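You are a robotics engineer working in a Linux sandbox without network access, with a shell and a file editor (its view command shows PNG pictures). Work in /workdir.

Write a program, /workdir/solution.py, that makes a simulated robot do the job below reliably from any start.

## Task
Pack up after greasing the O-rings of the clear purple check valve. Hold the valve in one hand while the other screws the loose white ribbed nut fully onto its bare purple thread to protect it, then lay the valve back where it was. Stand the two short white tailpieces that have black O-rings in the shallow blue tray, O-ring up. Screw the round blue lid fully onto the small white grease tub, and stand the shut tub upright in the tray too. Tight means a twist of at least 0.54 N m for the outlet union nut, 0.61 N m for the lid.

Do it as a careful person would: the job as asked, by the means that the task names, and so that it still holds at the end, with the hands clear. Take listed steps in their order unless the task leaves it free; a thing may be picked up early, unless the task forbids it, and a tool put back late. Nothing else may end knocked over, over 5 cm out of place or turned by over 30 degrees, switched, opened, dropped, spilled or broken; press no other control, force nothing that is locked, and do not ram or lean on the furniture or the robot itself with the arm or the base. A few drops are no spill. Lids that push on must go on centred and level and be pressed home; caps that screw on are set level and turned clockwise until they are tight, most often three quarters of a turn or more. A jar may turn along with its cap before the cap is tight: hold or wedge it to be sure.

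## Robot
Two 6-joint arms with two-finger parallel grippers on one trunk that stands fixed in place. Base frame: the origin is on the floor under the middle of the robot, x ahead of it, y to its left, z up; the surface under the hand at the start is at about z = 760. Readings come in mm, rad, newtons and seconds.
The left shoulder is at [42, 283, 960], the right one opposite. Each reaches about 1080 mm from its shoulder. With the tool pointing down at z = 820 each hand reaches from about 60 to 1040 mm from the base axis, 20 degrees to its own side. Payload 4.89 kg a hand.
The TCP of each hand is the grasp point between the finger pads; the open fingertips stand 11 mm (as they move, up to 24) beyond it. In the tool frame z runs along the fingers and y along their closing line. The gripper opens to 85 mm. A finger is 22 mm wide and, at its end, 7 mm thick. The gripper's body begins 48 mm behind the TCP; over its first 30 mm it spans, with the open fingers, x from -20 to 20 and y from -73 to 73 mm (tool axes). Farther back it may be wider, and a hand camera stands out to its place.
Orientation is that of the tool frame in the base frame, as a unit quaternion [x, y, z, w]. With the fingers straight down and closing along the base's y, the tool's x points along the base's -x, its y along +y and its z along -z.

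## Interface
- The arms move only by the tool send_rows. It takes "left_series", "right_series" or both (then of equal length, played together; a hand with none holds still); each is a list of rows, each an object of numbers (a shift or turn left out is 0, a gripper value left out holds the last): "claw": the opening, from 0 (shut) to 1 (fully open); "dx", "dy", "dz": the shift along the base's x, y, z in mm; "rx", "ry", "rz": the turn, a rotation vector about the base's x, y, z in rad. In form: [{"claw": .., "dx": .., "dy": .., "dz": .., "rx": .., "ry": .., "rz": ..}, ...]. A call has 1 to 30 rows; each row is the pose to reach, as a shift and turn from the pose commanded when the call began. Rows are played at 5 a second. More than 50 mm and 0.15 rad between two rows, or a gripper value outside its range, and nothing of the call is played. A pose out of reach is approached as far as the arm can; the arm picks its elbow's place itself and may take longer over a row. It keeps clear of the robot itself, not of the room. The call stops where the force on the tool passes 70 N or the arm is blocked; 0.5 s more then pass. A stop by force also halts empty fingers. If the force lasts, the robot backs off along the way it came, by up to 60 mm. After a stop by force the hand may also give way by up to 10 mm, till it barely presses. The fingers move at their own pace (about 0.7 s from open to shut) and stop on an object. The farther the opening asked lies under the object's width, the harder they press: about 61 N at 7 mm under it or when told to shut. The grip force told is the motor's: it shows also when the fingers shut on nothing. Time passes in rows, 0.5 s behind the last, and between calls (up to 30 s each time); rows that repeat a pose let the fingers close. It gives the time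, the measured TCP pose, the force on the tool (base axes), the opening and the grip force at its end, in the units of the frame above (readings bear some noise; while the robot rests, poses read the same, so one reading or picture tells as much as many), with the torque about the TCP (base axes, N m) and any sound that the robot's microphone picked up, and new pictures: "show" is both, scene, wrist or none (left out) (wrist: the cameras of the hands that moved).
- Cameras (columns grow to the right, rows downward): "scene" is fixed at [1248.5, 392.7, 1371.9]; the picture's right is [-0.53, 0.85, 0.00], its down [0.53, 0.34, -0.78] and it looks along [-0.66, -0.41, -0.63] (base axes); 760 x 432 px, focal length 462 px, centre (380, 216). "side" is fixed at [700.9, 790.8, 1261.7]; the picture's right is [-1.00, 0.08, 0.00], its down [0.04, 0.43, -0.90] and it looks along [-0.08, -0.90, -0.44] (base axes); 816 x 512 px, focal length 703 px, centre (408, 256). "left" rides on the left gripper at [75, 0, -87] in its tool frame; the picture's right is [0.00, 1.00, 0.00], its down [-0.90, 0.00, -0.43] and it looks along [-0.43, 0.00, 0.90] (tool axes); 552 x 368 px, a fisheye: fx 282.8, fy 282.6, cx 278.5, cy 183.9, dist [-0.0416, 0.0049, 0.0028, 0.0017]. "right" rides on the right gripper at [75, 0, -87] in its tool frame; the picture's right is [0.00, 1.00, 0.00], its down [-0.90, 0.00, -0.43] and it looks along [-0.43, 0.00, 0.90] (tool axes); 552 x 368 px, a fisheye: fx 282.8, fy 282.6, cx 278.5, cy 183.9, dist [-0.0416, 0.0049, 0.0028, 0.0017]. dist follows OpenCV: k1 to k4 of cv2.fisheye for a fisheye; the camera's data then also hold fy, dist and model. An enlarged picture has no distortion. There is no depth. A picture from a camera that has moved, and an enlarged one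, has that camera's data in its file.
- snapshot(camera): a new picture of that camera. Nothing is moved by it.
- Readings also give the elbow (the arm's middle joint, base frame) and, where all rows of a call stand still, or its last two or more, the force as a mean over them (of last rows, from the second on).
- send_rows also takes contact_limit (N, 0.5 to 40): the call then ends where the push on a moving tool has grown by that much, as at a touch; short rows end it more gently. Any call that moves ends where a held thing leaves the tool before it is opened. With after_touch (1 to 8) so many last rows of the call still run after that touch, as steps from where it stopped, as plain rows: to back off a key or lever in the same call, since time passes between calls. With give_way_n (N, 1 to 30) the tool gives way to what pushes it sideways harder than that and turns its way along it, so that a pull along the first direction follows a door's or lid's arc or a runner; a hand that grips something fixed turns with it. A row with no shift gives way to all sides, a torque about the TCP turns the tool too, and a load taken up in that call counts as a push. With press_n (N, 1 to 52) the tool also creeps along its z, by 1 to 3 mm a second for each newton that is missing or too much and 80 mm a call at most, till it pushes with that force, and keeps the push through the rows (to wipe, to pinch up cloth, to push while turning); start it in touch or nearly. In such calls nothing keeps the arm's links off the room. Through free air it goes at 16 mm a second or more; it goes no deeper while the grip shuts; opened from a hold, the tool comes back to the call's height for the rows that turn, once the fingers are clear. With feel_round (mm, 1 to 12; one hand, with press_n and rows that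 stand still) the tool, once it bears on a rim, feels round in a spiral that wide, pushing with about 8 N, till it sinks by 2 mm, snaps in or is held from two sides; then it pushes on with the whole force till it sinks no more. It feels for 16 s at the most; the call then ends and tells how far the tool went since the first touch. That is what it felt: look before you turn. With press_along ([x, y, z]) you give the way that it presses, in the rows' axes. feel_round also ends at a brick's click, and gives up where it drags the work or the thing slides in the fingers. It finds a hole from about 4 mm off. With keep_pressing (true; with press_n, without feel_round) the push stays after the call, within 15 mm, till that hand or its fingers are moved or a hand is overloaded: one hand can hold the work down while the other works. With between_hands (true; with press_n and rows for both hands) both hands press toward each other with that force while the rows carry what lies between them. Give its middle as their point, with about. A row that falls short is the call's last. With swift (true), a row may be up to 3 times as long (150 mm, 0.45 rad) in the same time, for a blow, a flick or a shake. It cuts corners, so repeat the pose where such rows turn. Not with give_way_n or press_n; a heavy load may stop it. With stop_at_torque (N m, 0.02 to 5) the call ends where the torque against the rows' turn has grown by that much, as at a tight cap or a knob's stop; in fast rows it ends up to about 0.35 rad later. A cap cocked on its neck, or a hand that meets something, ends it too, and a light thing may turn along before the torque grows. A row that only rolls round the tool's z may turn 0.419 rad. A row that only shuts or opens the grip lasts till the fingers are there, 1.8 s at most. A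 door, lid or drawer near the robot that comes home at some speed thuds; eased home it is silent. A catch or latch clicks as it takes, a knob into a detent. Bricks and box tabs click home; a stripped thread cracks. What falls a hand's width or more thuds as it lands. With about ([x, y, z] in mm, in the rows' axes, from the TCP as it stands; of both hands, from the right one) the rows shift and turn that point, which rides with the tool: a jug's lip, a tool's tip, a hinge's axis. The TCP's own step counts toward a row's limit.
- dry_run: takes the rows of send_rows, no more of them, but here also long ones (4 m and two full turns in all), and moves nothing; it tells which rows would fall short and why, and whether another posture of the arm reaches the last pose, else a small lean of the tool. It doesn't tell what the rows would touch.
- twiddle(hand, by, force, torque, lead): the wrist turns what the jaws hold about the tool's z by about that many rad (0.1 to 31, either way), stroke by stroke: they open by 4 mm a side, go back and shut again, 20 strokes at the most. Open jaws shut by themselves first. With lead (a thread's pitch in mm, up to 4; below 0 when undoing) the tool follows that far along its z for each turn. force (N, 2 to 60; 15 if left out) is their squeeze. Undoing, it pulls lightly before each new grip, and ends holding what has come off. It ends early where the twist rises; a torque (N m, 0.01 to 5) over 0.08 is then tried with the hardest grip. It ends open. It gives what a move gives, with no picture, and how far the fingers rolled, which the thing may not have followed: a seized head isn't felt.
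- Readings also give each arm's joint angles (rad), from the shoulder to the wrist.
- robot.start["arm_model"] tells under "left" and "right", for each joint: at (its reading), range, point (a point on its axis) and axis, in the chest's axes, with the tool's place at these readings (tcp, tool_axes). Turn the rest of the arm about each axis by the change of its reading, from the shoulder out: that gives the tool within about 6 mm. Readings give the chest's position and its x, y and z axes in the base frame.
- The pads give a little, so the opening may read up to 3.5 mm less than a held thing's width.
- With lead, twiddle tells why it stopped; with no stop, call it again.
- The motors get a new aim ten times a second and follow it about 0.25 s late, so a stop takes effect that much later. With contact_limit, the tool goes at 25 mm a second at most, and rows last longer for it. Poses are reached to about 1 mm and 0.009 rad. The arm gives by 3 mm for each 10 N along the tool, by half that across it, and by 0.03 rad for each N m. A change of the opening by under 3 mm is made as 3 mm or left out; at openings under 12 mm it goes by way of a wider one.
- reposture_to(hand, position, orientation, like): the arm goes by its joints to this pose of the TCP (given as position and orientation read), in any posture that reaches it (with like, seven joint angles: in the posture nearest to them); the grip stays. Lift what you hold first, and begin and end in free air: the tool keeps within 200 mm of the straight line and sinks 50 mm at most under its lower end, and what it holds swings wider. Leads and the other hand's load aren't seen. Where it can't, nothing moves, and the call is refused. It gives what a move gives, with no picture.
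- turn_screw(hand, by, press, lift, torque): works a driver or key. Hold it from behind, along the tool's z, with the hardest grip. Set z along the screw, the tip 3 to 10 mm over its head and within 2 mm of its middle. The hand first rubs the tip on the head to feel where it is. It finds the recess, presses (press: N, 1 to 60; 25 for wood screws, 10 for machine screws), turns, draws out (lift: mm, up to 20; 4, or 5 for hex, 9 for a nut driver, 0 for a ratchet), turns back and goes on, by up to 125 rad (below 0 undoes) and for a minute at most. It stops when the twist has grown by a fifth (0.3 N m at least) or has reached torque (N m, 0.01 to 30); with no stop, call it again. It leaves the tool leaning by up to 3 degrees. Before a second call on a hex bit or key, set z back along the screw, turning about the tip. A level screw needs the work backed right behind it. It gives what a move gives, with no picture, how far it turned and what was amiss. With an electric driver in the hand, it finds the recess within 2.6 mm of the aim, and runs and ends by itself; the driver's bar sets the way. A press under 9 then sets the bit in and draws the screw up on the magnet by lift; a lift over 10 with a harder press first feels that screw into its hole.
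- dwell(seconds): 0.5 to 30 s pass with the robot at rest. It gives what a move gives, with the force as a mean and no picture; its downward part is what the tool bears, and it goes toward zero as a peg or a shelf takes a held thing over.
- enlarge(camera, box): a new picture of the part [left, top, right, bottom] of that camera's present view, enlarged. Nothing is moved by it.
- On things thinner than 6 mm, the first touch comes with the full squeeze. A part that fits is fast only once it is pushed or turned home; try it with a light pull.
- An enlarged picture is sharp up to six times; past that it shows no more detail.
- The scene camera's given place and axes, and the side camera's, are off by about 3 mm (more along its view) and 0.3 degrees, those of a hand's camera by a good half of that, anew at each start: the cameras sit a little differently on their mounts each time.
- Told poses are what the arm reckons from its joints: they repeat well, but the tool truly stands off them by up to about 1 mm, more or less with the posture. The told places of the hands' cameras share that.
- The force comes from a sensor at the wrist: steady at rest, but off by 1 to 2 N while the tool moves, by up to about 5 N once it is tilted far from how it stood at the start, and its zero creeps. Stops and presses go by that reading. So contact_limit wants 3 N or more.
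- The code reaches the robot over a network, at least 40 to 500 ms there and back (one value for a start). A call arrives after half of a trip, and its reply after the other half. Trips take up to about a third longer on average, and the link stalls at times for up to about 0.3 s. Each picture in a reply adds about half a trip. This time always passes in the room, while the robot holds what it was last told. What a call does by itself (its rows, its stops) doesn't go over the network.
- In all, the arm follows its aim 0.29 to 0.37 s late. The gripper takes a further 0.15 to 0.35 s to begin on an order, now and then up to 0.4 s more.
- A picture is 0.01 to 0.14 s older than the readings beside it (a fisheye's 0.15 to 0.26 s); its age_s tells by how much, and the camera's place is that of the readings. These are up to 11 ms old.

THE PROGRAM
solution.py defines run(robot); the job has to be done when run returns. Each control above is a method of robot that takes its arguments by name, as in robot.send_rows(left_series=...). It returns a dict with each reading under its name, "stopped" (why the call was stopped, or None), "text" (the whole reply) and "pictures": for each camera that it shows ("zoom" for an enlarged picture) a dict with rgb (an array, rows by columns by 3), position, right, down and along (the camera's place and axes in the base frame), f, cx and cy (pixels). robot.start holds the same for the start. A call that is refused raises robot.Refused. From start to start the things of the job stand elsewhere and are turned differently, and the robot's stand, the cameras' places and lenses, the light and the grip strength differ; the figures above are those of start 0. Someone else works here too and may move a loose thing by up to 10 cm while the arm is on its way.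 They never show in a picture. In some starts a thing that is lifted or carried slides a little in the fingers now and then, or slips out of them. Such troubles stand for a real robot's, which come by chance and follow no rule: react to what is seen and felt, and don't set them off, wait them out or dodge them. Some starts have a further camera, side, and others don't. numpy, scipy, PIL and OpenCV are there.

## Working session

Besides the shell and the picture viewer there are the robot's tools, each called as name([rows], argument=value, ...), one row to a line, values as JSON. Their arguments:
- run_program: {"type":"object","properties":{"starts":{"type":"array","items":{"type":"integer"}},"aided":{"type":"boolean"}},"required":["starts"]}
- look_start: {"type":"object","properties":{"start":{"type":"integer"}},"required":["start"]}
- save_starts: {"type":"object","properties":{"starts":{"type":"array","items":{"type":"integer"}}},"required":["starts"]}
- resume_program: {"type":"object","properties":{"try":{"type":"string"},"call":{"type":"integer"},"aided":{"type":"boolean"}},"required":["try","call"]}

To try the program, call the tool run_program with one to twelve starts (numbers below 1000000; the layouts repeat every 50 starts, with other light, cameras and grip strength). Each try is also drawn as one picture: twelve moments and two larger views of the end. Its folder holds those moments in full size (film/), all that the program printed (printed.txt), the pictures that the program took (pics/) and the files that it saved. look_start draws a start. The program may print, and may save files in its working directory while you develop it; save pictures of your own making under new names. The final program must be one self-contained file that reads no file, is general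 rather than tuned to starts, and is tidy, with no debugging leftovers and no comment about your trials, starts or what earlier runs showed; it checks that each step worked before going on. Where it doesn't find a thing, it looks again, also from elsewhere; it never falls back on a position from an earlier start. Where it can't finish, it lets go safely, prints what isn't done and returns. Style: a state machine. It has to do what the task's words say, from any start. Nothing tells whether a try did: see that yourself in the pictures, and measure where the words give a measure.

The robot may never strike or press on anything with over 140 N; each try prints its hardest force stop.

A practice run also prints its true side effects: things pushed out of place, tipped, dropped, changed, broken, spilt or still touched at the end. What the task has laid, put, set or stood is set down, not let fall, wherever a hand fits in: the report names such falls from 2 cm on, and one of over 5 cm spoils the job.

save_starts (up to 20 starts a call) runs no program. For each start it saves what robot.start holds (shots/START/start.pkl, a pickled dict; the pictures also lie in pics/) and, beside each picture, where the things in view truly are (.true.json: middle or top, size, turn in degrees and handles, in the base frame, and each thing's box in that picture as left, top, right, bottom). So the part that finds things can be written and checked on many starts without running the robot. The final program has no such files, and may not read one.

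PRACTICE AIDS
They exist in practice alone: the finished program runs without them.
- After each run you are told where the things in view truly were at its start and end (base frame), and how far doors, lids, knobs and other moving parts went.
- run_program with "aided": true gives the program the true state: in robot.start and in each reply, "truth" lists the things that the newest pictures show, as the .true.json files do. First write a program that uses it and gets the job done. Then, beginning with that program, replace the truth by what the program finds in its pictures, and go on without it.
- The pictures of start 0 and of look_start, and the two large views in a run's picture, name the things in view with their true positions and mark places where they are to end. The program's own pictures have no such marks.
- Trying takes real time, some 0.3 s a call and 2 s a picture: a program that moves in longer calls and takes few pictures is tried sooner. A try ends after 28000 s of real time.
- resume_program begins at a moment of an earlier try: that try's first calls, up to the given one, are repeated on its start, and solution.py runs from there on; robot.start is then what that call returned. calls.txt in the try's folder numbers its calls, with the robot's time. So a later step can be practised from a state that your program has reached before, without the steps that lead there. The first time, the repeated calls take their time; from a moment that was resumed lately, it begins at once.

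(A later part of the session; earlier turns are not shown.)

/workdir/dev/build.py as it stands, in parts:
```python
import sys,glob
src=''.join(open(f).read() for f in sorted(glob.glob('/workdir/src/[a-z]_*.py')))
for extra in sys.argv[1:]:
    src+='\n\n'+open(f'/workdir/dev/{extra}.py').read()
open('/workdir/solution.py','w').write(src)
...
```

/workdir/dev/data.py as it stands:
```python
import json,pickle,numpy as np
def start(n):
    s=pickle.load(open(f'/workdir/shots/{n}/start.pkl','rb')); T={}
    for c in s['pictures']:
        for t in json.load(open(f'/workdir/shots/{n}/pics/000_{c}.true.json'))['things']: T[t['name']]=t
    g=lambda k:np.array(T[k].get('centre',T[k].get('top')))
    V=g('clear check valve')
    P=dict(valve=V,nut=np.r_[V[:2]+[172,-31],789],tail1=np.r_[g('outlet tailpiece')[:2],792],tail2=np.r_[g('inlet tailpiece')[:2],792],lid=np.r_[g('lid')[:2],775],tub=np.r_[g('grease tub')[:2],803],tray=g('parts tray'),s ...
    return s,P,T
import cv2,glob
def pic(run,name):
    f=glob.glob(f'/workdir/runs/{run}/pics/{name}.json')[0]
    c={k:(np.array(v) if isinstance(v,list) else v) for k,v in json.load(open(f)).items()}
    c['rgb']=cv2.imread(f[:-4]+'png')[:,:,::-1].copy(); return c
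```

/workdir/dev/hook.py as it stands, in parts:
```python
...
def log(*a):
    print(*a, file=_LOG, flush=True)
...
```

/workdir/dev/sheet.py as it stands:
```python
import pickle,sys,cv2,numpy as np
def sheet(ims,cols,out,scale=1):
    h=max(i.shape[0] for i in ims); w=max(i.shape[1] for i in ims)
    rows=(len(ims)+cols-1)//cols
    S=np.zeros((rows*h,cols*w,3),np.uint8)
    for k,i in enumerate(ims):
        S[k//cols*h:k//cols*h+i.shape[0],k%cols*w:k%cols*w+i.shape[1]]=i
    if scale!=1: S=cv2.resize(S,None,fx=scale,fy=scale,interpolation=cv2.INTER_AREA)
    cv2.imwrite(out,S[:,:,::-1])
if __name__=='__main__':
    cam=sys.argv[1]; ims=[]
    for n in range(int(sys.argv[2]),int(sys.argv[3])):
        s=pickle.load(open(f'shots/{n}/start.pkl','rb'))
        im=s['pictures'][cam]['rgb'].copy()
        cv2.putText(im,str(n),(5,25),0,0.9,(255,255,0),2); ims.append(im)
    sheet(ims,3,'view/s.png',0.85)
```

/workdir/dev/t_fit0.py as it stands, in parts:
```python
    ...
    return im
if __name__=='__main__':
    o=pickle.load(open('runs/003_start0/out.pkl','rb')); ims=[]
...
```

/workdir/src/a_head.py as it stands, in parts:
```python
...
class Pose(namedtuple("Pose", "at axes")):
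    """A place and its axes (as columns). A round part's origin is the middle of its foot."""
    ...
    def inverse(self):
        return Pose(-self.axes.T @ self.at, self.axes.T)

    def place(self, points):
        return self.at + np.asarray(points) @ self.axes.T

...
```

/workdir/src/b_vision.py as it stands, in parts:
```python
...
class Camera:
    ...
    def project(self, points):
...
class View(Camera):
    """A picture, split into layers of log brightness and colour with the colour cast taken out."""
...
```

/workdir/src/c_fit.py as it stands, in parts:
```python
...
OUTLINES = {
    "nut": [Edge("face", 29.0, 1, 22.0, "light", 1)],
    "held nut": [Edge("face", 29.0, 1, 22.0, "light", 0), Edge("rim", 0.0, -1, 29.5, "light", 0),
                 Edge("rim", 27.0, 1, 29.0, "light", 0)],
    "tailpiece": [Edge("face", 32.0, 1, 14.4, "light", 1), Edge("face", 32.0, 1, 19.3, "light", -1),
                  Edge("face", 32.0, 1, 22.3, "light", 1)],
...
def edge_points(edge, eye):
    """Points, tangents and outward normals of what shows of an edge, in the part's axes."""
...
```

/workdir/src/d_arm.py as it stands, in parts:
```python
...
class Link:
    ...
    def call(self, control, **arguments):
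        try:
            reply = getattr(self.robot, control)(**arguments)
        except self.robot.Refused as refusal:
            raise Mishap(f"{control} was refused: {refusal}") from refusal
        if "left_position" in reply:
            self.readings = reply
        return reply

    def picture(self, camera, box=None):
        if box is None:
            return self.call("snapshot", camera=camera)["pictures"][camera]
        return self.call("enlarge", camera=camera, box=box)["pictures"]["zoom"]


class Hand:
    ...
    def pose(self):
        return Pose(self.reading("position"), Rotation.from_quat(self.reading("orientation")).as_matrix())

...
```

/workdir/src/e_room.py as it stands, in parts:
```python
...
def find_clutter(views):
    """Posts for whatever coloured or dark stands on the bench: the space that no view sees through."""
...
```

```bash
cd /workdir && cut -c1-215 runs/007_start2/log.txt | grep -v "^      ~ .*\(tray\|sign\)" | head -175
```

```text
== survey  #0
 - survey [''] #0
 - park ['left'] #0
   #1 t=2.1 L n=6  p=[469.5, 330.3, 1039.7] F=[0.3, -0.4, 0.4] T=[0.07, 0.03, 0.02] o=85.2 g=0.0 j6=-0.11 
      ~ outlet union nut [827.0, -120.0, 774.0] yaw 45.0 tilt 0
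 - park ['right'] #1
   #2 t=3.7 R n=3  p=[470.1, -329.8, 1039.4] F=[0.7, -0.3, -0.1] T=[0.06, 0.09, 0.01] o=85.2 g=0.0 j6=-0.11 
   #3 snapshot {'camera': 'scene'}
   #4 snapshot {'camera': 'side'}
   #5 t=7.4 L n=7  p=[419.6, 89.9, 1030.2] F=[-0.2, -0.1, 0.6] T=[0.01, -0.03, 0.01] o=85.2 g=0.0 j6=0.464 
   #6 snapshot {'camera': 'left'}
   #7 t=10.8 L n=9  p=[720.4, 170.8, 1029.8] F=[-0.4, -0.6, 0.2] T=[0.07, -0.05, 0.01] o=85.2 g=0.1 j6=-0.126 
   #8 snapshot {'camera': 'left'}
 - park ['left'] #8
   #9 t=14.3 L n=8  p=[469.9, 329.1, 1040.0] F=[-0.2, -0.5, -0.2] T=[0.06, -0.04, 0.01] o=85.2 g=0.2 j6=-0.113 
   #10 t=16.7 R n=7  p=[419.4, -90.4, 1030.0] F=[-0.2, -0.1, 0.2] T=[0.0, -0.03, 0.0] o=85.2 g=0.2 j6=0.464 
   #11 snapshot {'camera': 'right'}
   #12 t=20.0 R n=9  p=[720.3, -170.4, 1030.2] F=[0.2, 0.2, 0.2] T=[-0.03, 0.02, 0.01] o=85.2 g=0.0 j6=-0.129 
   #13 snapshot {'camera': 'right'}
 - park ['right'] #13
   #14 t=23.4 R n=8  p=[469.9, -329.5, 1040.1] F=[0.3, 0.3, 0.1] T=[-0.04, 0.05, -0.01] o=85.2 g=0.1 j6=-0.101 
     SURVEY valve valve [669.0, -84.1, 790.5] [-0.9, -0.43, 0.0] TRUE [655.0, -89.0, 791.0] yaw 111.0 tilt 90
     SURVEY nut nut [828.0, -118.0, 760.0] [0.0, 0.0, 1.0] TRUE [827.0, -120.0, 774.0] yaw 45.0 tilt 0
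     SURVEY tailpiece tailpiece [672.0, 64.0, 760.0] [0.0, 0.0, 1.0] TRUE [672.0, 63.0, 776.0] yaw 45.0 tilt 0
     SURVEY tailpiece tailpiece [786.0, -218.0, 760.0] [0.0, 0.0, 1.0] TRUE [785.0, -219.0, 776.0] yaw 45.0 tilt 0
     SURVEY lid lid [550.0, 86.0, 760.0] [0.0, 0.0, 1.0] TRUE [552.0, 85.0, 767.0] yaw 45.0 tilt 0
     SURVEY tub open tub [410.0, 12.0, 760.0] [0.0, 0.0, 1.0] TRUE [408.0, 12.0, 781.0] yaw -31.0 tilt 0
     SURVEY tray tray [881.0, 37.6, 760.0] [0.0, 0.0, 1.0] TRUE [881.0, 34.0, 764.0] yaw -43.0 tilt None
     clutter 3266
== take_valve  #14
 - take ['left', 'valve'] #14
   #15 t=36.1 L n=23  p=[660.1, -88.2, 885.2] F=[-0.4, 0.7, 0.4] T=[-0.09, -0.06, 0.0] o=76.3 g=0.0 j6=-2.166 
   #16 enlarge {'camera': 'left', 'box': [112, 0, 444, 327]}
   MEASURE valve guess [669.0, -84.1, 790.5] -> [654.1, -91.98, 788.06] z [0.932, 0.363, -0.0] yaw -68.7 support 0.72 TRUE [655.0, -89.0, 791.0] yaw 111.0 tilt 90
   #17 t=43.2 L n=26  p=[663.1, -87.6, 884.8] F=[-0.5, -0.2, -0.1] T=[0.02, -0.08, 0.0] o=76.3 g=0.0 j6=0.895 
   #18 enlarge {'camera': 'left', 'box': [109, 0, 442, 328]}
   MEASURE valve guess [654.1, -92.0, 790.5] -> [657.81, -86.6, 789.41] z [0.933, 0.361, -0.0] yaw -68.9 support 0.86 TRUE [655.0, -89.0, 791.0] yaw 111.0 tilt 90
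   #19 t=45.8 L n=3  p=[667.6, -83.3, 853.8] F=[-0.2, 0.3, 0.6] T=[-0.02, -0.01, 0.02] o=76.3 g=0.0 j6=0.895 
   #20 enlarge {'camera': 'left', 'box': [80, 0, 476, 368]}
   MEASURE valve guess [657.8, -86.6, 790.5] -> [657.37, -86.5, 790.16] z [0.934, 0.357, -0.0] yaw -69.1 support 0.83 TRUE [655.0, -89.0, 791.0] yaw 111.0 tilt 90
   #21 t=51.0 L n=17 {'contact_limit': 5.0} p=[666.2, -82.9, 791.0] F=[-0.1, -0.4, 0.5] T=[0.05, -0.01, 0.03] o=76.3 g=0.1 j6=0.888 
   #22 t=53.6 L n=2  p=[666.3, -83.0, 791.4] F=[-1.5, 0.2, 3.9] T=[0.09, -0.17, 0.05] o=60.7 g=57.7 j6=0.888 
   #23 t=55.2 L n=3  p=[666.4, -83.3, 853.7] F=[-1.1, -0.3, -1.7] T=[0.05, -0.2, 0.01] o=60.7 g=58.5 j6=0.89 
      ~ clear check valve [655.0, -88.0, 853.0] yaw 112.0 tilt 90 in left [12.3, -0.3, 0.7]
   #24 t=60.0 L n=19  p=[577.6, 3.8, 989.6] F=[1.4, -1.5, -5.7] T=[-0.46, -0.33, 0.09] o=60.7 g=58.0 j6=-0.003 
      ~ clear check valve [578.0, 3.0, 977.0] yaw 55.0 tilt 1 in left [12.6, -0.5, 0.8]
== take_nut  #24
 - take ['right', 'nut'] #24
   #25 t=63.8 R n=13  p=[828.1, -117.7, 885.1] F=[-0.1, 0.1, 0.3] T=[0.01, 0.0, 0.0] o=78.5 g=0.1 j6=-0.159 
   #26 enlarge {'camera': 'right', 'box': [207, 86, 349, 228]}
   MEASURE nut guess [828.0, -118.0, 760.0] -> [828.38, -120.29, 756.31] z [0.0, 0.0, 1.0] yaw 0.0 support 0.97 TRUE [827.0, -120.0, 774.0] yaw 45.0 tilt 0
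   #27 t=66.3 R n=4  p=[828.0, -120.8, 822.1] F=[0.8, -0.5, 0.0] T=[0.08, 0.12, 0.0] o=78.5 g=0.1 j6=-0.171 
   #28 enlarge {'camera': 'right', 'box': [183, 100, 375, 292]}
   MEASURE nut guess [828.4, -120.3, 760.0] -> [827.96, -120.38, 756.34] z [0.0, 0.0, 1.0] yaw 0.0 support 1.00 TRUE [827.0, -120.0, 774.0] yaw 45.0 tilt 0
   #29 t=70.3 R n=12 {'contact_limit': 5.0} p=[828.2, -119.8, 782.0] F=[0.0, 0.3, 0.6] T=[-0.03, 0.01, -0.01] o=78.5 g=0.0 j6=-0.169 
   #30 t=73.1 R n=2  p=[828.3, -119.9, 782.4] F=[0.1, 0.1, 3.1] T=[0.04, 0.01, 0.0] o=62.9 g=59.4 j6=-0.169 
   #31 t=74.5 R n=2  p=[828.4, -120.5, 821.6] F=[0.2, 0.7, -0.1] T=[-0.08, 0.03, -0.02] o=62.9 g=59.7 j6=-0.171 
      ~ outlet union nut [828.0, -121.0, 814.0] yaw 45.0 tilt 0 in right [0.6, -0.3, 7.6]
   #32 t=77.6 R n=10  p=[828.1, -120.7, 1112.9] F=[-0.4, -0.1, -0.1] T=[0.01, -0.03, -0.01] o=62.9 g=60.0 j6=-0.171 
      ~ outlet union nut [828.0, -121.0, 1105.0] yaw 45.0 tilt 0 in right [0.2, -0.2, 7.9]
== set_nut  #32
 - find_neck  #32
   #33 t=80.8 R n=11  p=[652.2, 17.7, 1112.7] F=[0.5, -0.4, -0.6] T=[0.09, 0.07, -0.01] o=62.9 g=59.6 j6=0.262 
      ~ outlet union nut [652.0, 17.0, 1105.0] yaw 34.0 tilt 0 in right [0.3, -0.7, 7.7]
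   #34 enlarge {'camera': 'right', 'box': [187, 0, 366, 149]}
   FIT valve end guess [578.3, 3.2, 980.1] -> [579.47, 3.4, 974.62] z [0.0, -0.005, 1.0] support 0.86 TRUE [578.0, 3.0, 977.0] yaw 55.0 tilt 1
   #35 t=88.0 R n=28  p=[504.3, -12.1, 1113.1] F=[0.6, 0.0, 0.3] T=[0.01, 0.06, 0.0] o=61.2 g=52.6 j6=-2.812 
      ~ outlet union nut [505.0, -13.0, 1112.0] yaw -139.0 tilt 0 in right [0.5, 1.0, 1.1]
   #36 enlarge {'camera': 'right', 'box': [187, 0, 366, 148]}
   FIT valve end guess [578.3, 3.3, 980.1] -> [578.3, 4.48, 975.01] z [0.0, -0.005, 1.0] support 0.86 TRUE [578.0, 3.0, 977.0] yaw 55.0 tilt 1
     depth -52.77 roll -2.81 grip [0.54, 0.0, 22.4] z [-0.002, -0.0, -1.0] camerr [-0.47, -0.64, 0.0] -> None
 - set_cap  #36
 - find_cap  #36
   #37 enlarge {'camera': 'right', 'box': [162, 129, 395, 361]}
   FIT held nut guess [504.8, -12.0, 1090.7] -> [504.0, -12.12, 1090.91] z [-0.048, -0.01, 0.999] support 0.65 TRUE [505.0, -13.0, 1112.0] yaw -139.0 tilt 0
     depth -52.98 roll -2.81 grip [-0.25, -0.03, 22.19] z [-0.051, 0.0, -0.999] camerr [-0.47, -0.64, 0.0] -> None
   #38 t=91.0 R n=4  p=[580.1, 3.6, 1090.5] F=[-0.2, -0.2, 0.0] T=[0.05, -0.05, 0.01] o=61.2 g=50.9 j6=-2.855 
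      ~ outlet union nut [580.0, 3.0, 1089.0] yaw -139.0 tilt 3 in right [-0.1, 0.6, 1.5]
   #39 t=92.7 R n=3  p=[580.8, 3.8, 1066.4] F=[0.1, -0.3, -0.2] T=[0.02, -0.01, 0.02] o=61.2 g=52.0 j6=-2.855 
      ~ outlet union nut [581.0, 3.0, 1066.0] yaw -139.0 tilt 3 in right [0.1, 0.8, 0.4]
   #40 t=94.3 R n=3  p=[580.2, 4.3, 1066.3] F=[0.8, -0.1, -0.1] T=[0.01, 0.1, 0.01] o=61.2 g=51.4 j6=-2.857 
   #41 t=95.9 R n=3  p=[580.3, 3.5, 1066.1] F=[0.6, -0.1, -0.3] T=[0.01, 0.08, 0.0] o=61.2 g=52.2 j6=-2.855 
   #42 t=97.2 L n=0 {'seconds': 0.5} p=[577.7, 3.7, 989.7] F=[1.8, -1.3, -5.5] T=[-0.43, -0.29, 0.04] o=60.7 g=58.3 j6=-0.003 
   #42 t=97.2 R n=0 {'seconds': 0.5} p=[580.3, 3.5, 1066.1] F=[0.5, 0.4, -0.2] T=[-0.06, 0.06, 0.0] o=61.2 g=52.0 j6=-2.855 
   #43 t=100.9 R n=13 {'contact_limit': 4.0} p=[579.9, 3.6, 1050.0] F=[-1.1, -1.7, 2.2] T=[0.07, 0.06, 0.03] o=61.2 g=52.3 j6=-2.855 
      ~ outlet union nut [580.0, 3.0, 1049.0] yaw -139.0 tilt 1 in left [-59.3, 0.5, 2.2] in right [0.0, 0.6, 1.0]
     depth 10.16 roll -2.85 grip [-0.25, -0.03, 22.19] z [-0.051, 0.0, -0.999] camerr [-0.47, -0.64, 0.0] -> True
== screw_nut  #43
 - run_down  #43
 - turn [11.37, 0.14] #43
   #44 t=107.9 R n=30 {'about': [-1.3, -0.1, -22.1], 'press_n': 6.0, 'stop_at_torque': 0.25} p=[578.1, 4.4, 1047.4] F=[-0.2, -3.2, 5.4] T=[0.29, 0.31, 0.02] o=61.2 g=52.1 j6=1.367 
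      ~ outlet union nut [578.0, 4.0, 1047.0] yaw -20.0 tilt 1 in left [-57.6, 0.2, 0.9] in right [-0.2, -0.3, 0.4]
     depth 12.48 roll 1.37 grip [-0.25, -0.03, 22.19] z [-0.051, 0.0, -0.999] camerr [-0.47, -0.64, 0.0] -> False
 - turn [5.29, 0.14] #44
   #45 t=111.7 R n=11 {'about': [0.9, -0.9, -22.2], 'press_n': 6.0, 'stop_at_torque': 0.25} p=[579.5, 4.5, 1046.4] F=[-1.8, -2.1, 6.0] T=[0.14, -0.33, 0.06] o=61.2 g=52.3 j6=2.84 
      ~ outlet union nut [579.0, 4.0, 1045.0] yaw -105.0 tilt 1 in left [-55.6, -0.4, -0.2] in right [-0.7, -0.0, 1.4]
     depth 13.47 roll 2.84 grip [-0.25, -0.03, 22.19] z [-0.051, 0.0, -0.999] camerr [-0.47, -0.64, 0.0] -> False
 - turn [2.7, 0.14] #45
 - regrip  #45
   #46 t=113.5 R n=2  p=[579.4, 4.3, 1043.0] F=[0.0, -0.2, 0.1] T=[0.04, 0.0, 0.0] o=72.7 g=0.1 j6=2.836 
      ~ clear check valve [579.0, 3.0, 978.0] yaw 54.0 tilt 1 in left [12.5, 0.1, 1.3] in right [1.7, 1.0, 65.0]
      ~ outlet union nut [578.0, 3.0, 1047.0] yaw -105.0 tilt 1 in left [-56.5, -0.1, 0.4] in right [-2.1, -0.1, -3.9]
   #47 t=117.5 R n=15  p=[580.3, 4.3, 1043.5] F=[-0.3, -0.1, -0.3] T=[0.02, -0.01, 0.01] o=72.7 g=0.1 j6=-2.85 
   #48 t=119.0 R n=3  p=[579.9, 4.2, 1046.6] F=[0.2, -0.5, 0.1] T=[0.08, 0.02, 0.0] o=72.7 g=0.1 j6=-2.859 
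   #49 t=121.7 R n=2  p=[579.9, 4.3, 1047.0] F=[-0.1, 0.8, 0.7] T=[-0.26, -0.2, -0.06] o=62.4 g=58.5 j6=-2.857 
     depth 14.51 roll -2.86 grip [0.59, 0.0, 22.77] z [0.0, -0.005, -1.0] camerr [-0.47, -0.64, 0.0] -> None
   #50 t=126.8 R n=20 {'about': [0.2, 0.3, -22.8], 'press_n': 6.0, 'stop_at_torque': 0.25} p=[579.7, 4.7, 1043.4] F=[-4.8, -4.9, 6.0] T=[-0.1, -0.34, 0.06] o=61.9 g=57.8 j6=-0.15 
      ~ clear check valve [580.0, 4.0, 976.0] yaw 54.0 tilt 1 in left [12.7, 0.1, 1.3] in right [0.0, -0.7, 67.4]
      ~ outlet union nut [581.0, 5.0, 1043.0] yaw 100.0 tilt 1 in left [-54.3, 0.7, 0.6] in right [-1.2, -0.5, 0.4]
     depth 16.39 roll -0.15 grip [0.59, 0.0, 22.77] z [0.0, -0.005, -1.0] camerr [-0.47, -0.64, 0.0] -> False
 - turn [1.5, 0.05] #50
   #51 t=133.8 R n=30 {'about': [-0.5, -0.4, -22.8], 'press_n': 6.0, 'stop_at_torque': 0.25} p=[579.3, 4.6, 1042.9] F=[-3.1, -2.1, 6.1] T=[-0.11, 0.47, 0.03] o=61.9 g=58.3 j6=1.342 
      ~ outlet union nut [580.0, 3.0, 1043.0] yaw 14.0 tilt 1 in left [-54.3, 0.2, 1.4] in right [-1.7, -0.5, -0.1]
     depth 16.89 roll 1.34 grip [0.59, 0.0, 22.77] z [0.0, -0.005, -1.0] camerr [-0.47, -0.64, 0.0] -> False
 - turn [1.5, 0.05] #51
   #52 t=143.2 R n=30 {'about': [-0.6, 0.5, -22.8], 'press_n': 6.0, 'stop_at_torque': 0.25} p=[579.5, 4.4, 1042.9] F=[-0.7, -1.4, 7.3] T=[-0.03, 0.47, 0.03] o=61.9 g=57.6 j6=2.845 
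      ~ outlet union nut [578.0, 3.0, 1043.0] yaw -72.0 tilt 1 in left [-53.4, -0.2, 0.2] in right [-2.1, -0.1, -0.1]
     depth 17.81 roll 2.85 grip [0.59, 0.0, 22.77] z [0.0, -0.005, -1.0] camerr [-0.47, -0.64, 0.0] -> False
 - turn [1.5, 0.05] #52
 - regrip  #52
   #53 t=145.1 R n=2  p=[579.4, 4.5, 1040.7] F=[0.2, 0.0, 0.1] T=[0.02, 0.02, -0.02] o=73.2 g=0.1 j6=2.847 
   #54 t=149.2 R n=15  p=[579.9, 4.8, 1040.6] F=[0.1, 0.5, 0.0] T=[-0.05, 0.01, 0.0] o=73.2 g=0.1 j6=-2.855 
   #55 t=150.8 R n=3  p=[579.1, 3.4, 1042.2] F=[-0.2, 0.4, 0.1] T=[-0.07, -0.03, -0.02] o=73.2 g=0.0 j6=-2.859 
   #56 t=153.2 R n=2  p=[578.6, 3.5, 1042.6] F=[1.7, 1.9, 0.1] T=[0.12, 0.1, 0.02] o=62.4 g=58.2 j6=-2.859 
     depth 18.31 roll -2.86 grip [0.44, 0.0, 22.49] z [-0.0, -0.008, -1.0] camerr [-0.47, -0.64, 0.0] -> None
   #57 t=160.4 R n=30 {'about': [0.5, 0.5, -22.5], 'press_n': 6.0, 'stop_at_torque': 0.25} p=[579.0, 3.5, 1040.7] F=[-1.7, -3.0, 5.9] T=[-0.05, -0.37, 0.01] o=62.4 g=57.7 j6=-1.353 
      ~ outlet union nut [579.0, 4.0, 1041.0] yaw -159.0 tilt 0 in left [-52.4, 0.3, 1.0] in right [-0.5, -0.1, -0.3]
     depth 18.70 roll -1.35 grip [0.44, 0.0, 22.49] z [-0.0, -0.008, -1.0] camerr [-0.47, -0.64, 0.0] -> False
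 - turn [1.5, 0.05] #57
   #58 t=167.4 R n=30 {'about': [0.3, -0.2, -22.5], 'press_n': 6.0, 'stop_at_torque': 0.25} p=[579.2, 3.2, 1040.2] F=[-3.0, -1.6, 6.6] T=[-0.14, -0.05, -0.01] o=62.4 g=57.6 j6=0.145 
     depth 19.80 roll 0.14 grip [0.44, 0.0, 22.49] z [-0.0, -0.008, -1.0] camerr [-0.47, -0.64, 0.0] -> False
 - turn [1.5, 0.05] #58
   #59 t=174.4 R n=30 {'about': [-0.3, -0.1, -22.5], 'press_n': 6.0, 'stop_at_torque': 0.25} p=[579.0, 3.5, 1039.4] F=[-2.1, 0.4, 4.1] T=[-0.22, -0.19, 0.04] o=62.4 g=57.3 j6=1.641 
     depth 20.81 roll 1.64 grip [0.44, 0.0, 22.49] z [-0.0, -0.008, -1.0] camerr [-0.47, -0.64, 0.0] -> False
 - turn [1.5, 0.05] #59
   #60 t=180.4 R n=25 {'about': [-0.3, 0.4, -22.5], 'press_n': 6.0, 'stop_at_torque': 0.25} p=[579.4, 3.7, 1038.4] F=[1.0, -0.2, 7.7] T=[0.06, 0.52, 0.04] o=62.4 g=56.9 j6=2.847 
     depth 21.61 roll 2.85 grip [0.44, 0.0, 22.49] z [-0.0, -0.008, -1.0] camerr [-0.47, -0.64, 0.0] -> False
 - turn [1.5, 0.05] #60
 - regrip  #60
   #61 t=182.3 R n=2  p=[578.9, 3.4, 1036.0] F=[0.0, 0.6, 0.2] T=[-0.08, 0.0, 0.0] o=73.2 g=0.0 j6=2.848 
   #62 t=186.4 R n=15  p=[579.4, 3.3, 1035.9] F=[0.6, 0.0, -0.1] T=[0.02, 0.09, -0.01] o=73.2 g=0.1 j6=-2.848 
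   #63 t=188.0 R n=3  p=[579.1, 3.4, 1038.0] F=[0.5, 0.3, -0.3] T=[-0.02, 0.07, -0.03] o=73.2 g=0.0 j6=-2.848 
   #64 t=190.6 R n=2  p=[579.1, 3.5, 1038.3] F=[0.4, 0.2, 0.4] T=[-0.02, 0.06, -0.02] o=62.9 g=58.7 j6=-2.848 
     depth 22.41 roll -2.85 grip [-0.02, 0.0, 22.39] z [-0.0, -0.002, -1.0] camerr [-0.47, -0.64, 0.0] -> None
   #65 t=197.7 R n=30 {'about': [0.0, 0.2, -22.4], 'press_n': 6.0, 'stop_at_torque': 0.25} p=[578.8, 2.9, 1036.7] F=[-0.7, -0.7, 6.3] T=[-0.11, 0.08, 0.01] o=62.9 g=58.6 j6=-1.346 
     depth 23.20 roll -1.35 grip [-0.02, 0.0, 22.39] z [-0.0, -0.002, -1.0] camerr [-0.47, -0.64, 0.0] -> False
 - turn [1.5, 0.05] #65
   #66 t=204.7 R n=30 {'about': [0.1, 0.1, -22.4], 'press_n': 6.0, 'stop_at_torque': 0.25} p=[578.5, 3.3, 1035.8] F=[-1.8, 0.2, 6.0] T=[-0.31, -0.12, 0.01] o=62.9 g=58.3 j6=0.154 
     depth 24.20 roll 0.15 grip [-0.02, 0.0, 22.39] z [-0.0, -0.002, -1.0] camerr [-0.47, -0.64, 0.0] -> False
 - turn [1.5, 0.05] #66
   #67 t=211.7 R n=30 {'about': [0.2, 0.1, -22.4], 'press_n': 6.0, 'stop_at_torque': 0.25} p=[578.7, 3.6, 1034.7] F=[-0.9, 0.0, 6.9] T=[-0.13, -0.06, 0.05] o=62.4 g=58.1 j6=1.651 
     depth 24.91 roll 1.65 grip [-0.02, 0.0, 22.39] z [-0.0, -0.002, -1.0] camerr [-0.47, -0.64, 0.0] -> False
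 - turn [1.5, 0.05] #67
   #68 t=213.4 R n=24 {'about': [0.0, 0.0, -22.4], 'press_n': 6.0, 'stop_at_torque': 0.25} p=[578.4, 3.5, 1035.1] F=[-0.3, 1.0, 0.0] T=[-0.17, -0.44, -0.18] o=62.4 g=57.9 j6=1.749 ['stopped in row 3 (right hand): th
     depth 24.91 roll 1.75 grip [-0.02, 0.0, 22.39] z [-0.0, -0.002, -1.0] camerr [-0.47, -0.64, 0.0] -> True
   #69 t=214.7 L n=0 {'seconds': 0.5} p=[577.8, 3.8, 989.0] F=[2.3, -1.4, -4.4] T=[-0.52, -0.61, -0.01] o=60.0 g=55.8 j6=-0.007 
   #69 t=214.7 R n=0 {'seconds': 0.5} p=[578.5, 3.6, 1034.7] F=[1.0, 0.0, 0.4] T=[0.1, 0.39, -0.05] o=62.4 g=57.6 j6=1.745 
 - turn [1.5, 0.05] #69
   #70 t=216.1 R n=23 {'about': [0.0, 0.0, -22.4], 'press_n': 6.0, 'stop_at_torque': 0.25} p=[578.3, 3.3, 1034.0] F=[0.5, 0.5, 0.5] T=[-0.06, -0.19, -0.4] o=62.4 g=57.7 j6=1.773 ['stopped in row 3 (right hand): the 
     depth 25.21 roll 1.77 grip [-0.02, 0.0, 22.39] z [-0.0, -0.002, -1.0] camerr [-0.47, -0.64, 0.0] -> True
   #71 t=217.5 L n=0 {'seconds': 0.5} p=[577.6, 3.6, 988.5] F=[1.7, -1.6, -3.5] T=[-0.28, 0.22, 0.21] o=60.0 g=55.7 j6=-0.009 
   #71 t=217.5 R n=0 {'seconds': 0.5} p=[578.3, 3.4, 1033.9] F=[-0.2, 0.9, -0.1] T=[-0.11, -0.5, -0.23] o=62.4 g=57.7 j6=1.768 
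 - turn [1.5, 0.05] #71
   #72 t=218.8 R n=22 {'about': [0.0, -0.0, -22.4], 'press_n': 6.0, 'stop_at_torque': 0.25} p=[578.2, 3.3, 1033.8] F=[-1.2, 0.3, -0.4] T=[-0.11, -0.28, -0.41] o=62.4 g=57.7 j6=1.803 ['stopped in row 3 (right hand): 
     depth 25.31 roll 1.80 grip [-0.02, 0.0, 22.39] z [-0.0, -0.002, -1.0] camerr [-0.47, -0.64, 0.0] -> True
   #73 t=220.2 L n=0 {'seconds': 0.5} p=[578.1, 4.0, 987.6] F=[1.6, -3.0, -2.2] T=[-0.24, 0.18, 0.33] o=60.0 g=56.3 j6=-0.01 
   #73 t=220.2 R n=0 {'seconds': 0.5} p=[578.9, 3.8, 1033.1] F=[0.0, 2.3, 0.4] T=[-0.17, -0.38, -0.3] o=62.4 g=57.0 j6=1.796 
 - turn [1.5, 0.05] #73
   #74 t=221.6 R n=22 {'about': [0.0, 0.0, -22.4], 'press_n': 6.0, 'stop_at_torque': 0.25} p=[578.7, 3.6, 1031.9] F=[0.9, 0.7, 1.5] T=[-0.04, 0.28, -0.53] o=62.4 g=56.4 j6=1.829 ['stopped in row 3 (right hand): the 
     depth 25.21 roll 1.83 grip [-0.02, 0.0, 22.39] z [-0.0, -0.002, -1.0] camerr [-0.47, -0.64, 0.0] -> True
   #75 t=223.0 L n=0 {'seconds': 0.5} p=[577.9, 3.7, 986.2] F=[2.0, -2.5, -5.0] T=[-0.31, 0.14, 0.4] o=60.0 g=56.7 j6=-0.012 
   #75 t=223.0 R n=0 {'seconds': 0.5} p=[578.8, 3.7, 1031.7] F=[-0.4, 0.6, -0.1] T=[-0.16, -0.5, -0.35] o=62.4 g=56.5 j6=1.822 
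 - turn [1.5, 0.05] #75
   #76 t=224.3 R n=21 {'about': [0.1, -0.0, -22.4], 'press_n': 6.0, 'stop_at_torque': 0.25} p=[578.5, 3.3, 1031.5] F=[-0.9, 0.9, -0.1] T=[-0.18, -0.5, -0.42] o=61.9 g=56.1 j6=1.854 ['stopped in row 3 (right hand): t
     depth 25.31 roll 1.85 grip [-0.02, 0.0, 22.39] z [-0.0, -0.002, -1.0] camerr [-0.47, -0.64, 0.0] -> True
```

```bash
cd /workdir && grep -E "#(68|70|9[0-9]|10[0-3]) t=" runs/007_start2/log.txt | sed 's/{.*}//' | cut -c1-420; tail -3 runs/007_start2/log.txt | cut -c1-200; sed -n 68,70p runs/007_start2/calls.txt | cut -c1-600; grep -n "#6[5-9] t\|#7[0-9] t" -A1 runs/007_start2/log.txt | grep "~"
```

```text
   #68 t=213.4 R n=24  p=[578.4, 3.5, 1035.1] F=[-0.3, 1.0, 0.0] T=[-0.17, -0.44, -0.18] o=62.4 g=57.9 j6=1.749 ['stopped in row 3 (right hand): the torque grew by the amount asked; the commanded pose is now the measured one']
   #70 t=216.1 R n=23  p=[578.3, 3.3, 1034.0] F=[0.5, 0.5, 0.5] T=[-0.06, -0.19, -0.4] o=62.4 g=57.7 j6=1.773 ['stopped in row 3 (right hand): the torque grew by the amount asked; the commanded pose is now the measured one']
   #90 t=243.6 R n=17  p=[578.3, 2.8, 1025.6] F=[0.9, -0.4, 3.5] T=[0.11, 0.55, -0.51] o=61.9 g=54.5 j6=2.075 ['stopped in row 3 (right hand): the torque grew by the amount asked; the commanded pose is now the measured one']
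   #91 t=244.9 L n=0  p=[577.8, 3.1, 980.5] F=[0.5, -2.2, -3.1] T=[-0.18, 0.32, 0.36] o=60.0 g=56.8 j6=-0.016 
   #91 t=244.9 R n=0  p=[578.0, 2.9, 1025.3] F=[0.4, 1.7, 0.3] T=[-0.22, -0.54, -0.4] o=61.9 g=55.5 j6=2.068 
   #92 t=246.3 R n=16  p=[577.7, 2.7, 1024.7] F=[-0.1, 2.1, 0.5] T=[-0.15, -0.21, -0.07] o=61.9 g=55.3 j6=2.094 ['stopped in row 3 (right hand): the torque grew by the amount asked; the commanded pose is now the measured one']
   #93 t=247.7 L n=0  p=[577.8, 2.7, 979.2] F=[1.3, -1.2, -6.5] T=[-0.73, -0.74, 0.0] o=60.0 g=56.6 j6=-0.016 
   #93 t=247.7 R n=0  p=[577.8, 2.8, 1024.4] F=[1.4, 0.1, 0.4] T=[0.15, 0.58, 0.0] o=61.9 g=54.8 j6=2.094 
   #94 t=249.0 R n=16  p=[577.5, 2.4, 1024.4] F=[0.5, -0.6, 1.3] T=[0.17, 0.61, -0.06] o=61.9 g=55.2 j6=2.112 ['stopped in row 3 (right hand): the torque grew by the amount asked; the commanded pose is now the measured one']
   #95 t=250.3 L n=0  p=[577.7, 2.4, 979.5] F=[2.5, -1.6, -4.0] T=[-0.62, -0.31, 0.12] o=60.0 g=56.5 j6=-0.014 
   #95 t=250.3 R n=0  p=[577.7, 2.8, 1023.1] F=[-0.4, 0.9, 0.1] T=[0.0, 0.04, -0.22] o=61.9 g=55.8 j6=2.114 
   #96 t=251.7 R n=15  p=[577.5, 2.5, 1022.1] F=[0.2, 0.5, 0.2] T=[0.13, 0.22, 0.01] o=61.9 g=55.5 j6=2.136 ['stopped in row 3 (right hand): the torque grew by the amount asked; the commanded pose is now the measured one']
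   #97 t=253.0 L n=0  p=[577.7, 2.5, 978.3] F=[1.2, -0.5, -7.5] T=[-0.75, -0.8, -0.11] o=60.0 g=56.2 j6=-0.016 
   #97 t=253.0 R n=0  p=[577.7, 2.6, 1021.7] F=[0.8, 0.7, 0.2] T=[0.14, 0.5, -0.02] o=61.9 g=55.2 j6=2.135 
   #98 t=254.4 R n=15  p=[577.2, 2.4, 1020.5] F=[0.0, 0.0, 0.5] T=[0.13, 0.29, 0.04] o=61.9 g=55.2 j6=2.155 ['stopped in row 3 (right hand): the torque grew by the amount asked; the commanded pose is now the measured one']
   #99 t=255.8 L n=0  p=[577.3, 2.2, 977.3] F=[1.6, -1.7, -3.7] T=[-0.42, 0.3, 0.21] o=60.0 g=56.3 j6=-0.016 
   #99 t=255.8 R n=0  p=[577.2, 2.6, 1020.3] F=[-0.8, 0.4, 0.2] T=[-0.06, -0.63, -0.28] o=61.9 g=55.4 j6=2.155 
   #100 t=257.1 R n=14  p=[577.1, 2.3, 1019.8] F=[1.5, 0.0, 2.6] T=[0.11, 0.76, -0.1] o=61.9 g=55.6 j6=2.173 ['stopped in row 3 (right hand): the torque grew by the amount asked; the commanded pose is now the measured one']
   #101 t=258.4 L n=0  p=[577.5, 2.4, 976.8] F=[0.9, -1.6, -4.0] T=[-0.52, 0.0, 0.1] o=60.0 g=56.3 j6=-0.016 
   #101 t=258.4 R n=0  p=[577.1, 2.5, 1020.2] F=[-0.1, 1.1, 0.5] T=[0.03, -0.15, -0.1] o=61.9 g=55.5 j6=2.171 
   #102 t=259.7 R n=14  p=[576.9, 2.3, 1019.7] F=[0.0, 0.8, 0.4] T=[-0.08, -0.58, -0.19] o=61.9 g=55.3 j6=2.19 ['stopped in row 3 (right hand): the torque grew by the amount asked; the commanded pose is now the measured one']
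   #103 t=261.1 L n=0  p=[577.6, 2.4, 976.2] F=[0.6, -1.4, -4.6] T=[-0.75, -0.52, -0.19] o=60.0 g=56.5 j6=-0.016 
   #103 t=261.1 R n=0  p=[577.2, 2.5, 1019.5] F=[1.4, 1.2, 0.3] T=[0.14, 0.3, 0.03] o=61.9 g=54.5 j6=2.192 
   #103 t=261.1 R n=0 {'seconds': 0.5} p=[577.2, 2.5, 1019.5] F=[1.4, 1.2, 0.3] T=[0.14, 0.3, 0.03] o=61.9 g=54.5 j6=2.192 
 ! run_down: the nut turns without getting tight
 ! screw_nut: the nut turns without getting tight
68 213.4 s send_rows
69 214.7 s dwell
70 216.1 s send_rows
```

```bash
cd /workdir && ls runs/007_start2/pics | head -40 | tr '\n' ' '; cat > dev/lib.py <<'EOF'
import sys,glob,pickle,json,time; sys.path.insert(0,'/workdir/dev')
from data import *
from sheet import sheet
exec(''.join(open(f).read() for f in sorted(glob.glob('/workdir/src/[a-z]_*.py'))))
def pics(run):
    return sorted(f.split('/')[-1][:-5] for f in glob.glob(f'/workdir/runs/{run}/pics/*.json') if 'true' not in f)
def draw(view,kind,pose,col=(255,0,0),im=None):
    im=view.picture['rgb'].copy() if im is None else im
    eye=pose.inverse().place(view.eye)
    for e in OUTLINES[kind]:
        P=edge_points(e,eye)[0]
        if len(P):
            for u in view.project(pose.place(P)): cv2.circle(im,(int(round(u[0]*16)),int(round(u[1]*16))),20,col,-1,cv2.LINE_AA,4)
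    return im
EOF
cat > dev/t_clutter.py <<'EOF'
from lib import *
ims=[]
for run in sys.argv[1:]:
    names=[n for n in pics(run) if not n.startswith('000') and 'zoom' not in n][:6]
    views=[View(pic(run,n)) for n in names]
    cl=find_clutter(views); im=np.zeros((500,500,3),np.uint8)
    for x,y,r,t in cl: cv2.circle(im,(int((500-y)/2),int((1200-x)/2)),2,(int(min(255,(t-760)*1.5)),120,int(255-min(255,(t-760)*1.5))),-1)
    ims.append(im)
    if run==sys.argv[1]:
        sheet([cv2.resize(np.where(v.layers['odd'][...,None]>0,v.picture['rgb']//2+np.array([120,0,0],np.uint8),v.picture['rgb']),(500,330)) for v in views],3,'/workdir/view/b.png')
sheet(ims,4,'/workdir/view/a.png',0.7)
EOF
cd dev && python t_clutter.py 007_start2 007_start0 007_start1 007_start3
```

```text
000_left.json 000_left.png 000_right.json 000_right.png 000_scene.json 000_scene.png 000_side.json 000_side.png 003_scene.json 003_scene.png 004_side.json 004_side.png 006_left.json 006_left.png 009_left.json 009_left.png 013_right.json 013_right.png 015_right.json 015_right.png 020_zoom.json 020_zoom.png 023_zoom.json 023_zoom.png 025_zoom.json 025_zoom.png 033_zoom.json 033_zoom.png 036_zoom.json 036_zoom.png 044_zoom.json 044_zoom.png 047_zoom.json 047_zoom.png 048_zoom.json 048_zoom.png 
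```

View /workdir/view/a.png

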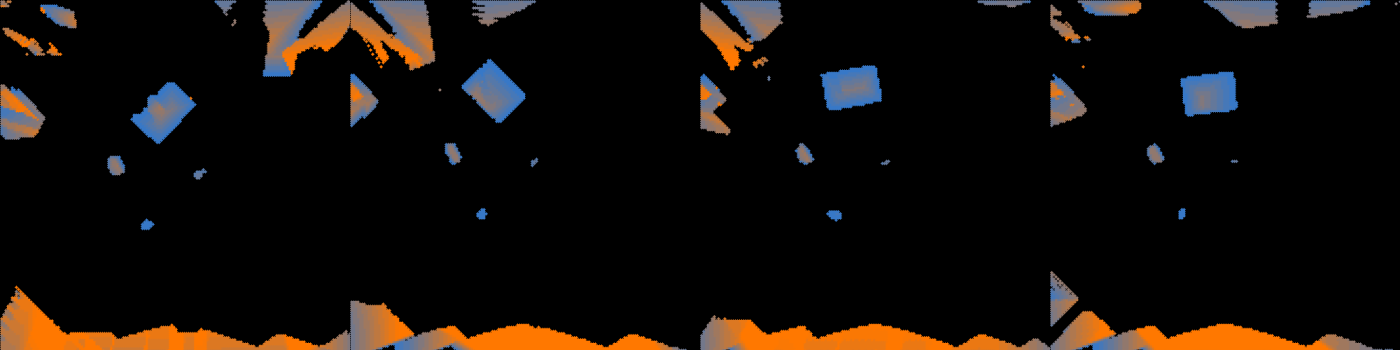

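View /workdir/view/b.png

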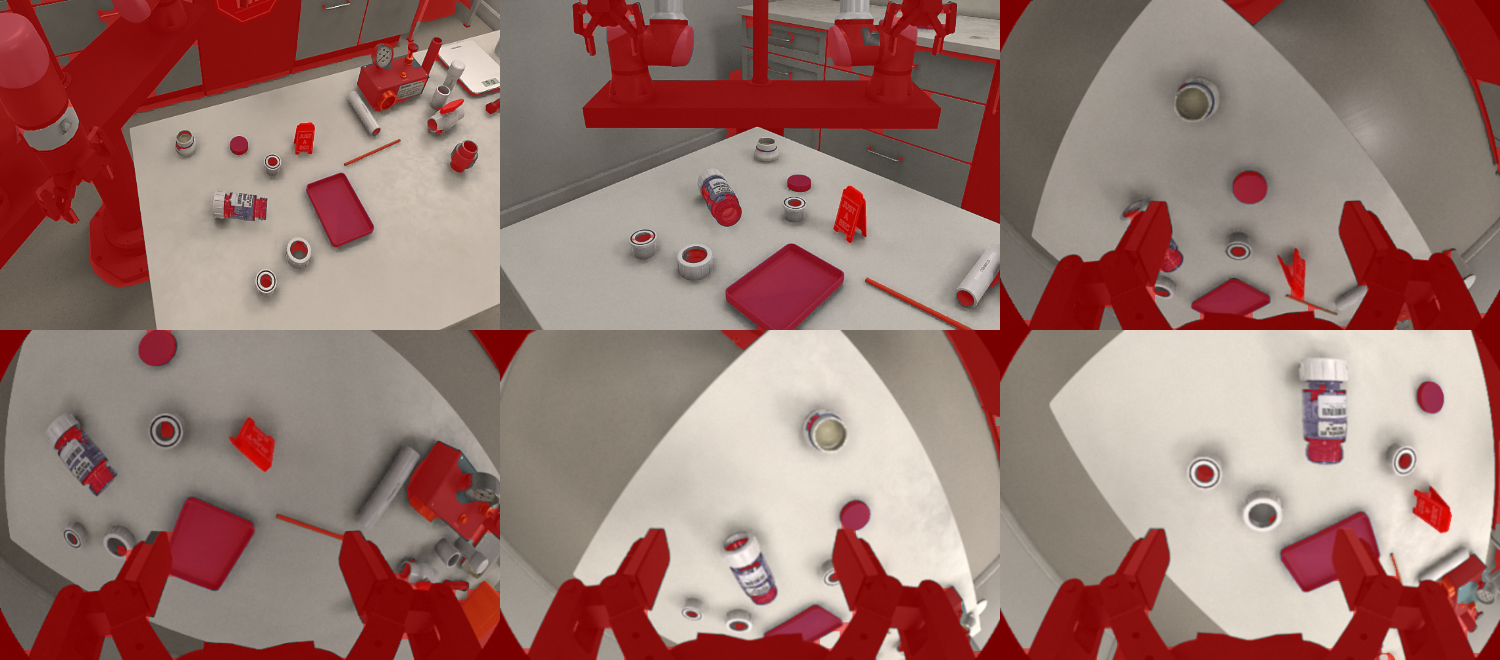

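```bash
cd /workdir/dev && cat > t_show.py <<'EOF'
# t_show.py RUN kinds... : draws the logged fits
from lib import *
def fits(run):
    F=pickle.load(open(f'/workdir/runs/{run}/fits.pkl','rb')); Z_=[n for n in pics(run) if not n.startswith('000')]
    calls=[l.split()[0][1:] for l in open(f'/workdir/runs/{run}/log.txt') if l.startswith('   #') and (' enlarge ' in l or ' snapshot ' in l)]
    m=dict(zip(map(int,calls),Z_))
    for f in F:
        if f['n'] in m:
            p=pic(run,m[f['n']]); f['view']=View(p,np.array(p['position'])-f['eye']); f['pose']=Pose(*f['pose']); f['guess']=Pose(*f['guess']); f['name']=m[f['n']]; f['run']=run
            yield f
if __name__=='__main__':
    ims=[]; H=int(sys.argv[3]) if len(sys.argv)>3 else 480
    for run in sys.argv[1].split(','):
      for run in sorted(r.split('/')[-1] for r in glob.glob(f'/workdir/runs/{run}')):
        for f in fits(run):
            if f['kind'] in sys.argv[2].split(',') or str(f['n']) in sys.argv[2].split(','):
                im=draw(f['view'],f['kind'],f['pose']); im=cv2.resize(im,None,fx=H/max(im.shape),fy=H/max(im.shape),interpolation=cv2.INTER_AREA)
                cv2.putText(im,f"{run[4:]} #{f['n']} {f['support']:.2f}",(4,16),0,0.55,(255,255,0),2); ims.append(im)
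    sheet(ims,max(1,1600//H),'/workdir/view/a.png'); print(len(ims))
EOF
python t_show.py 007_start2 "valve end,held nut" 530
```

```text
3
```

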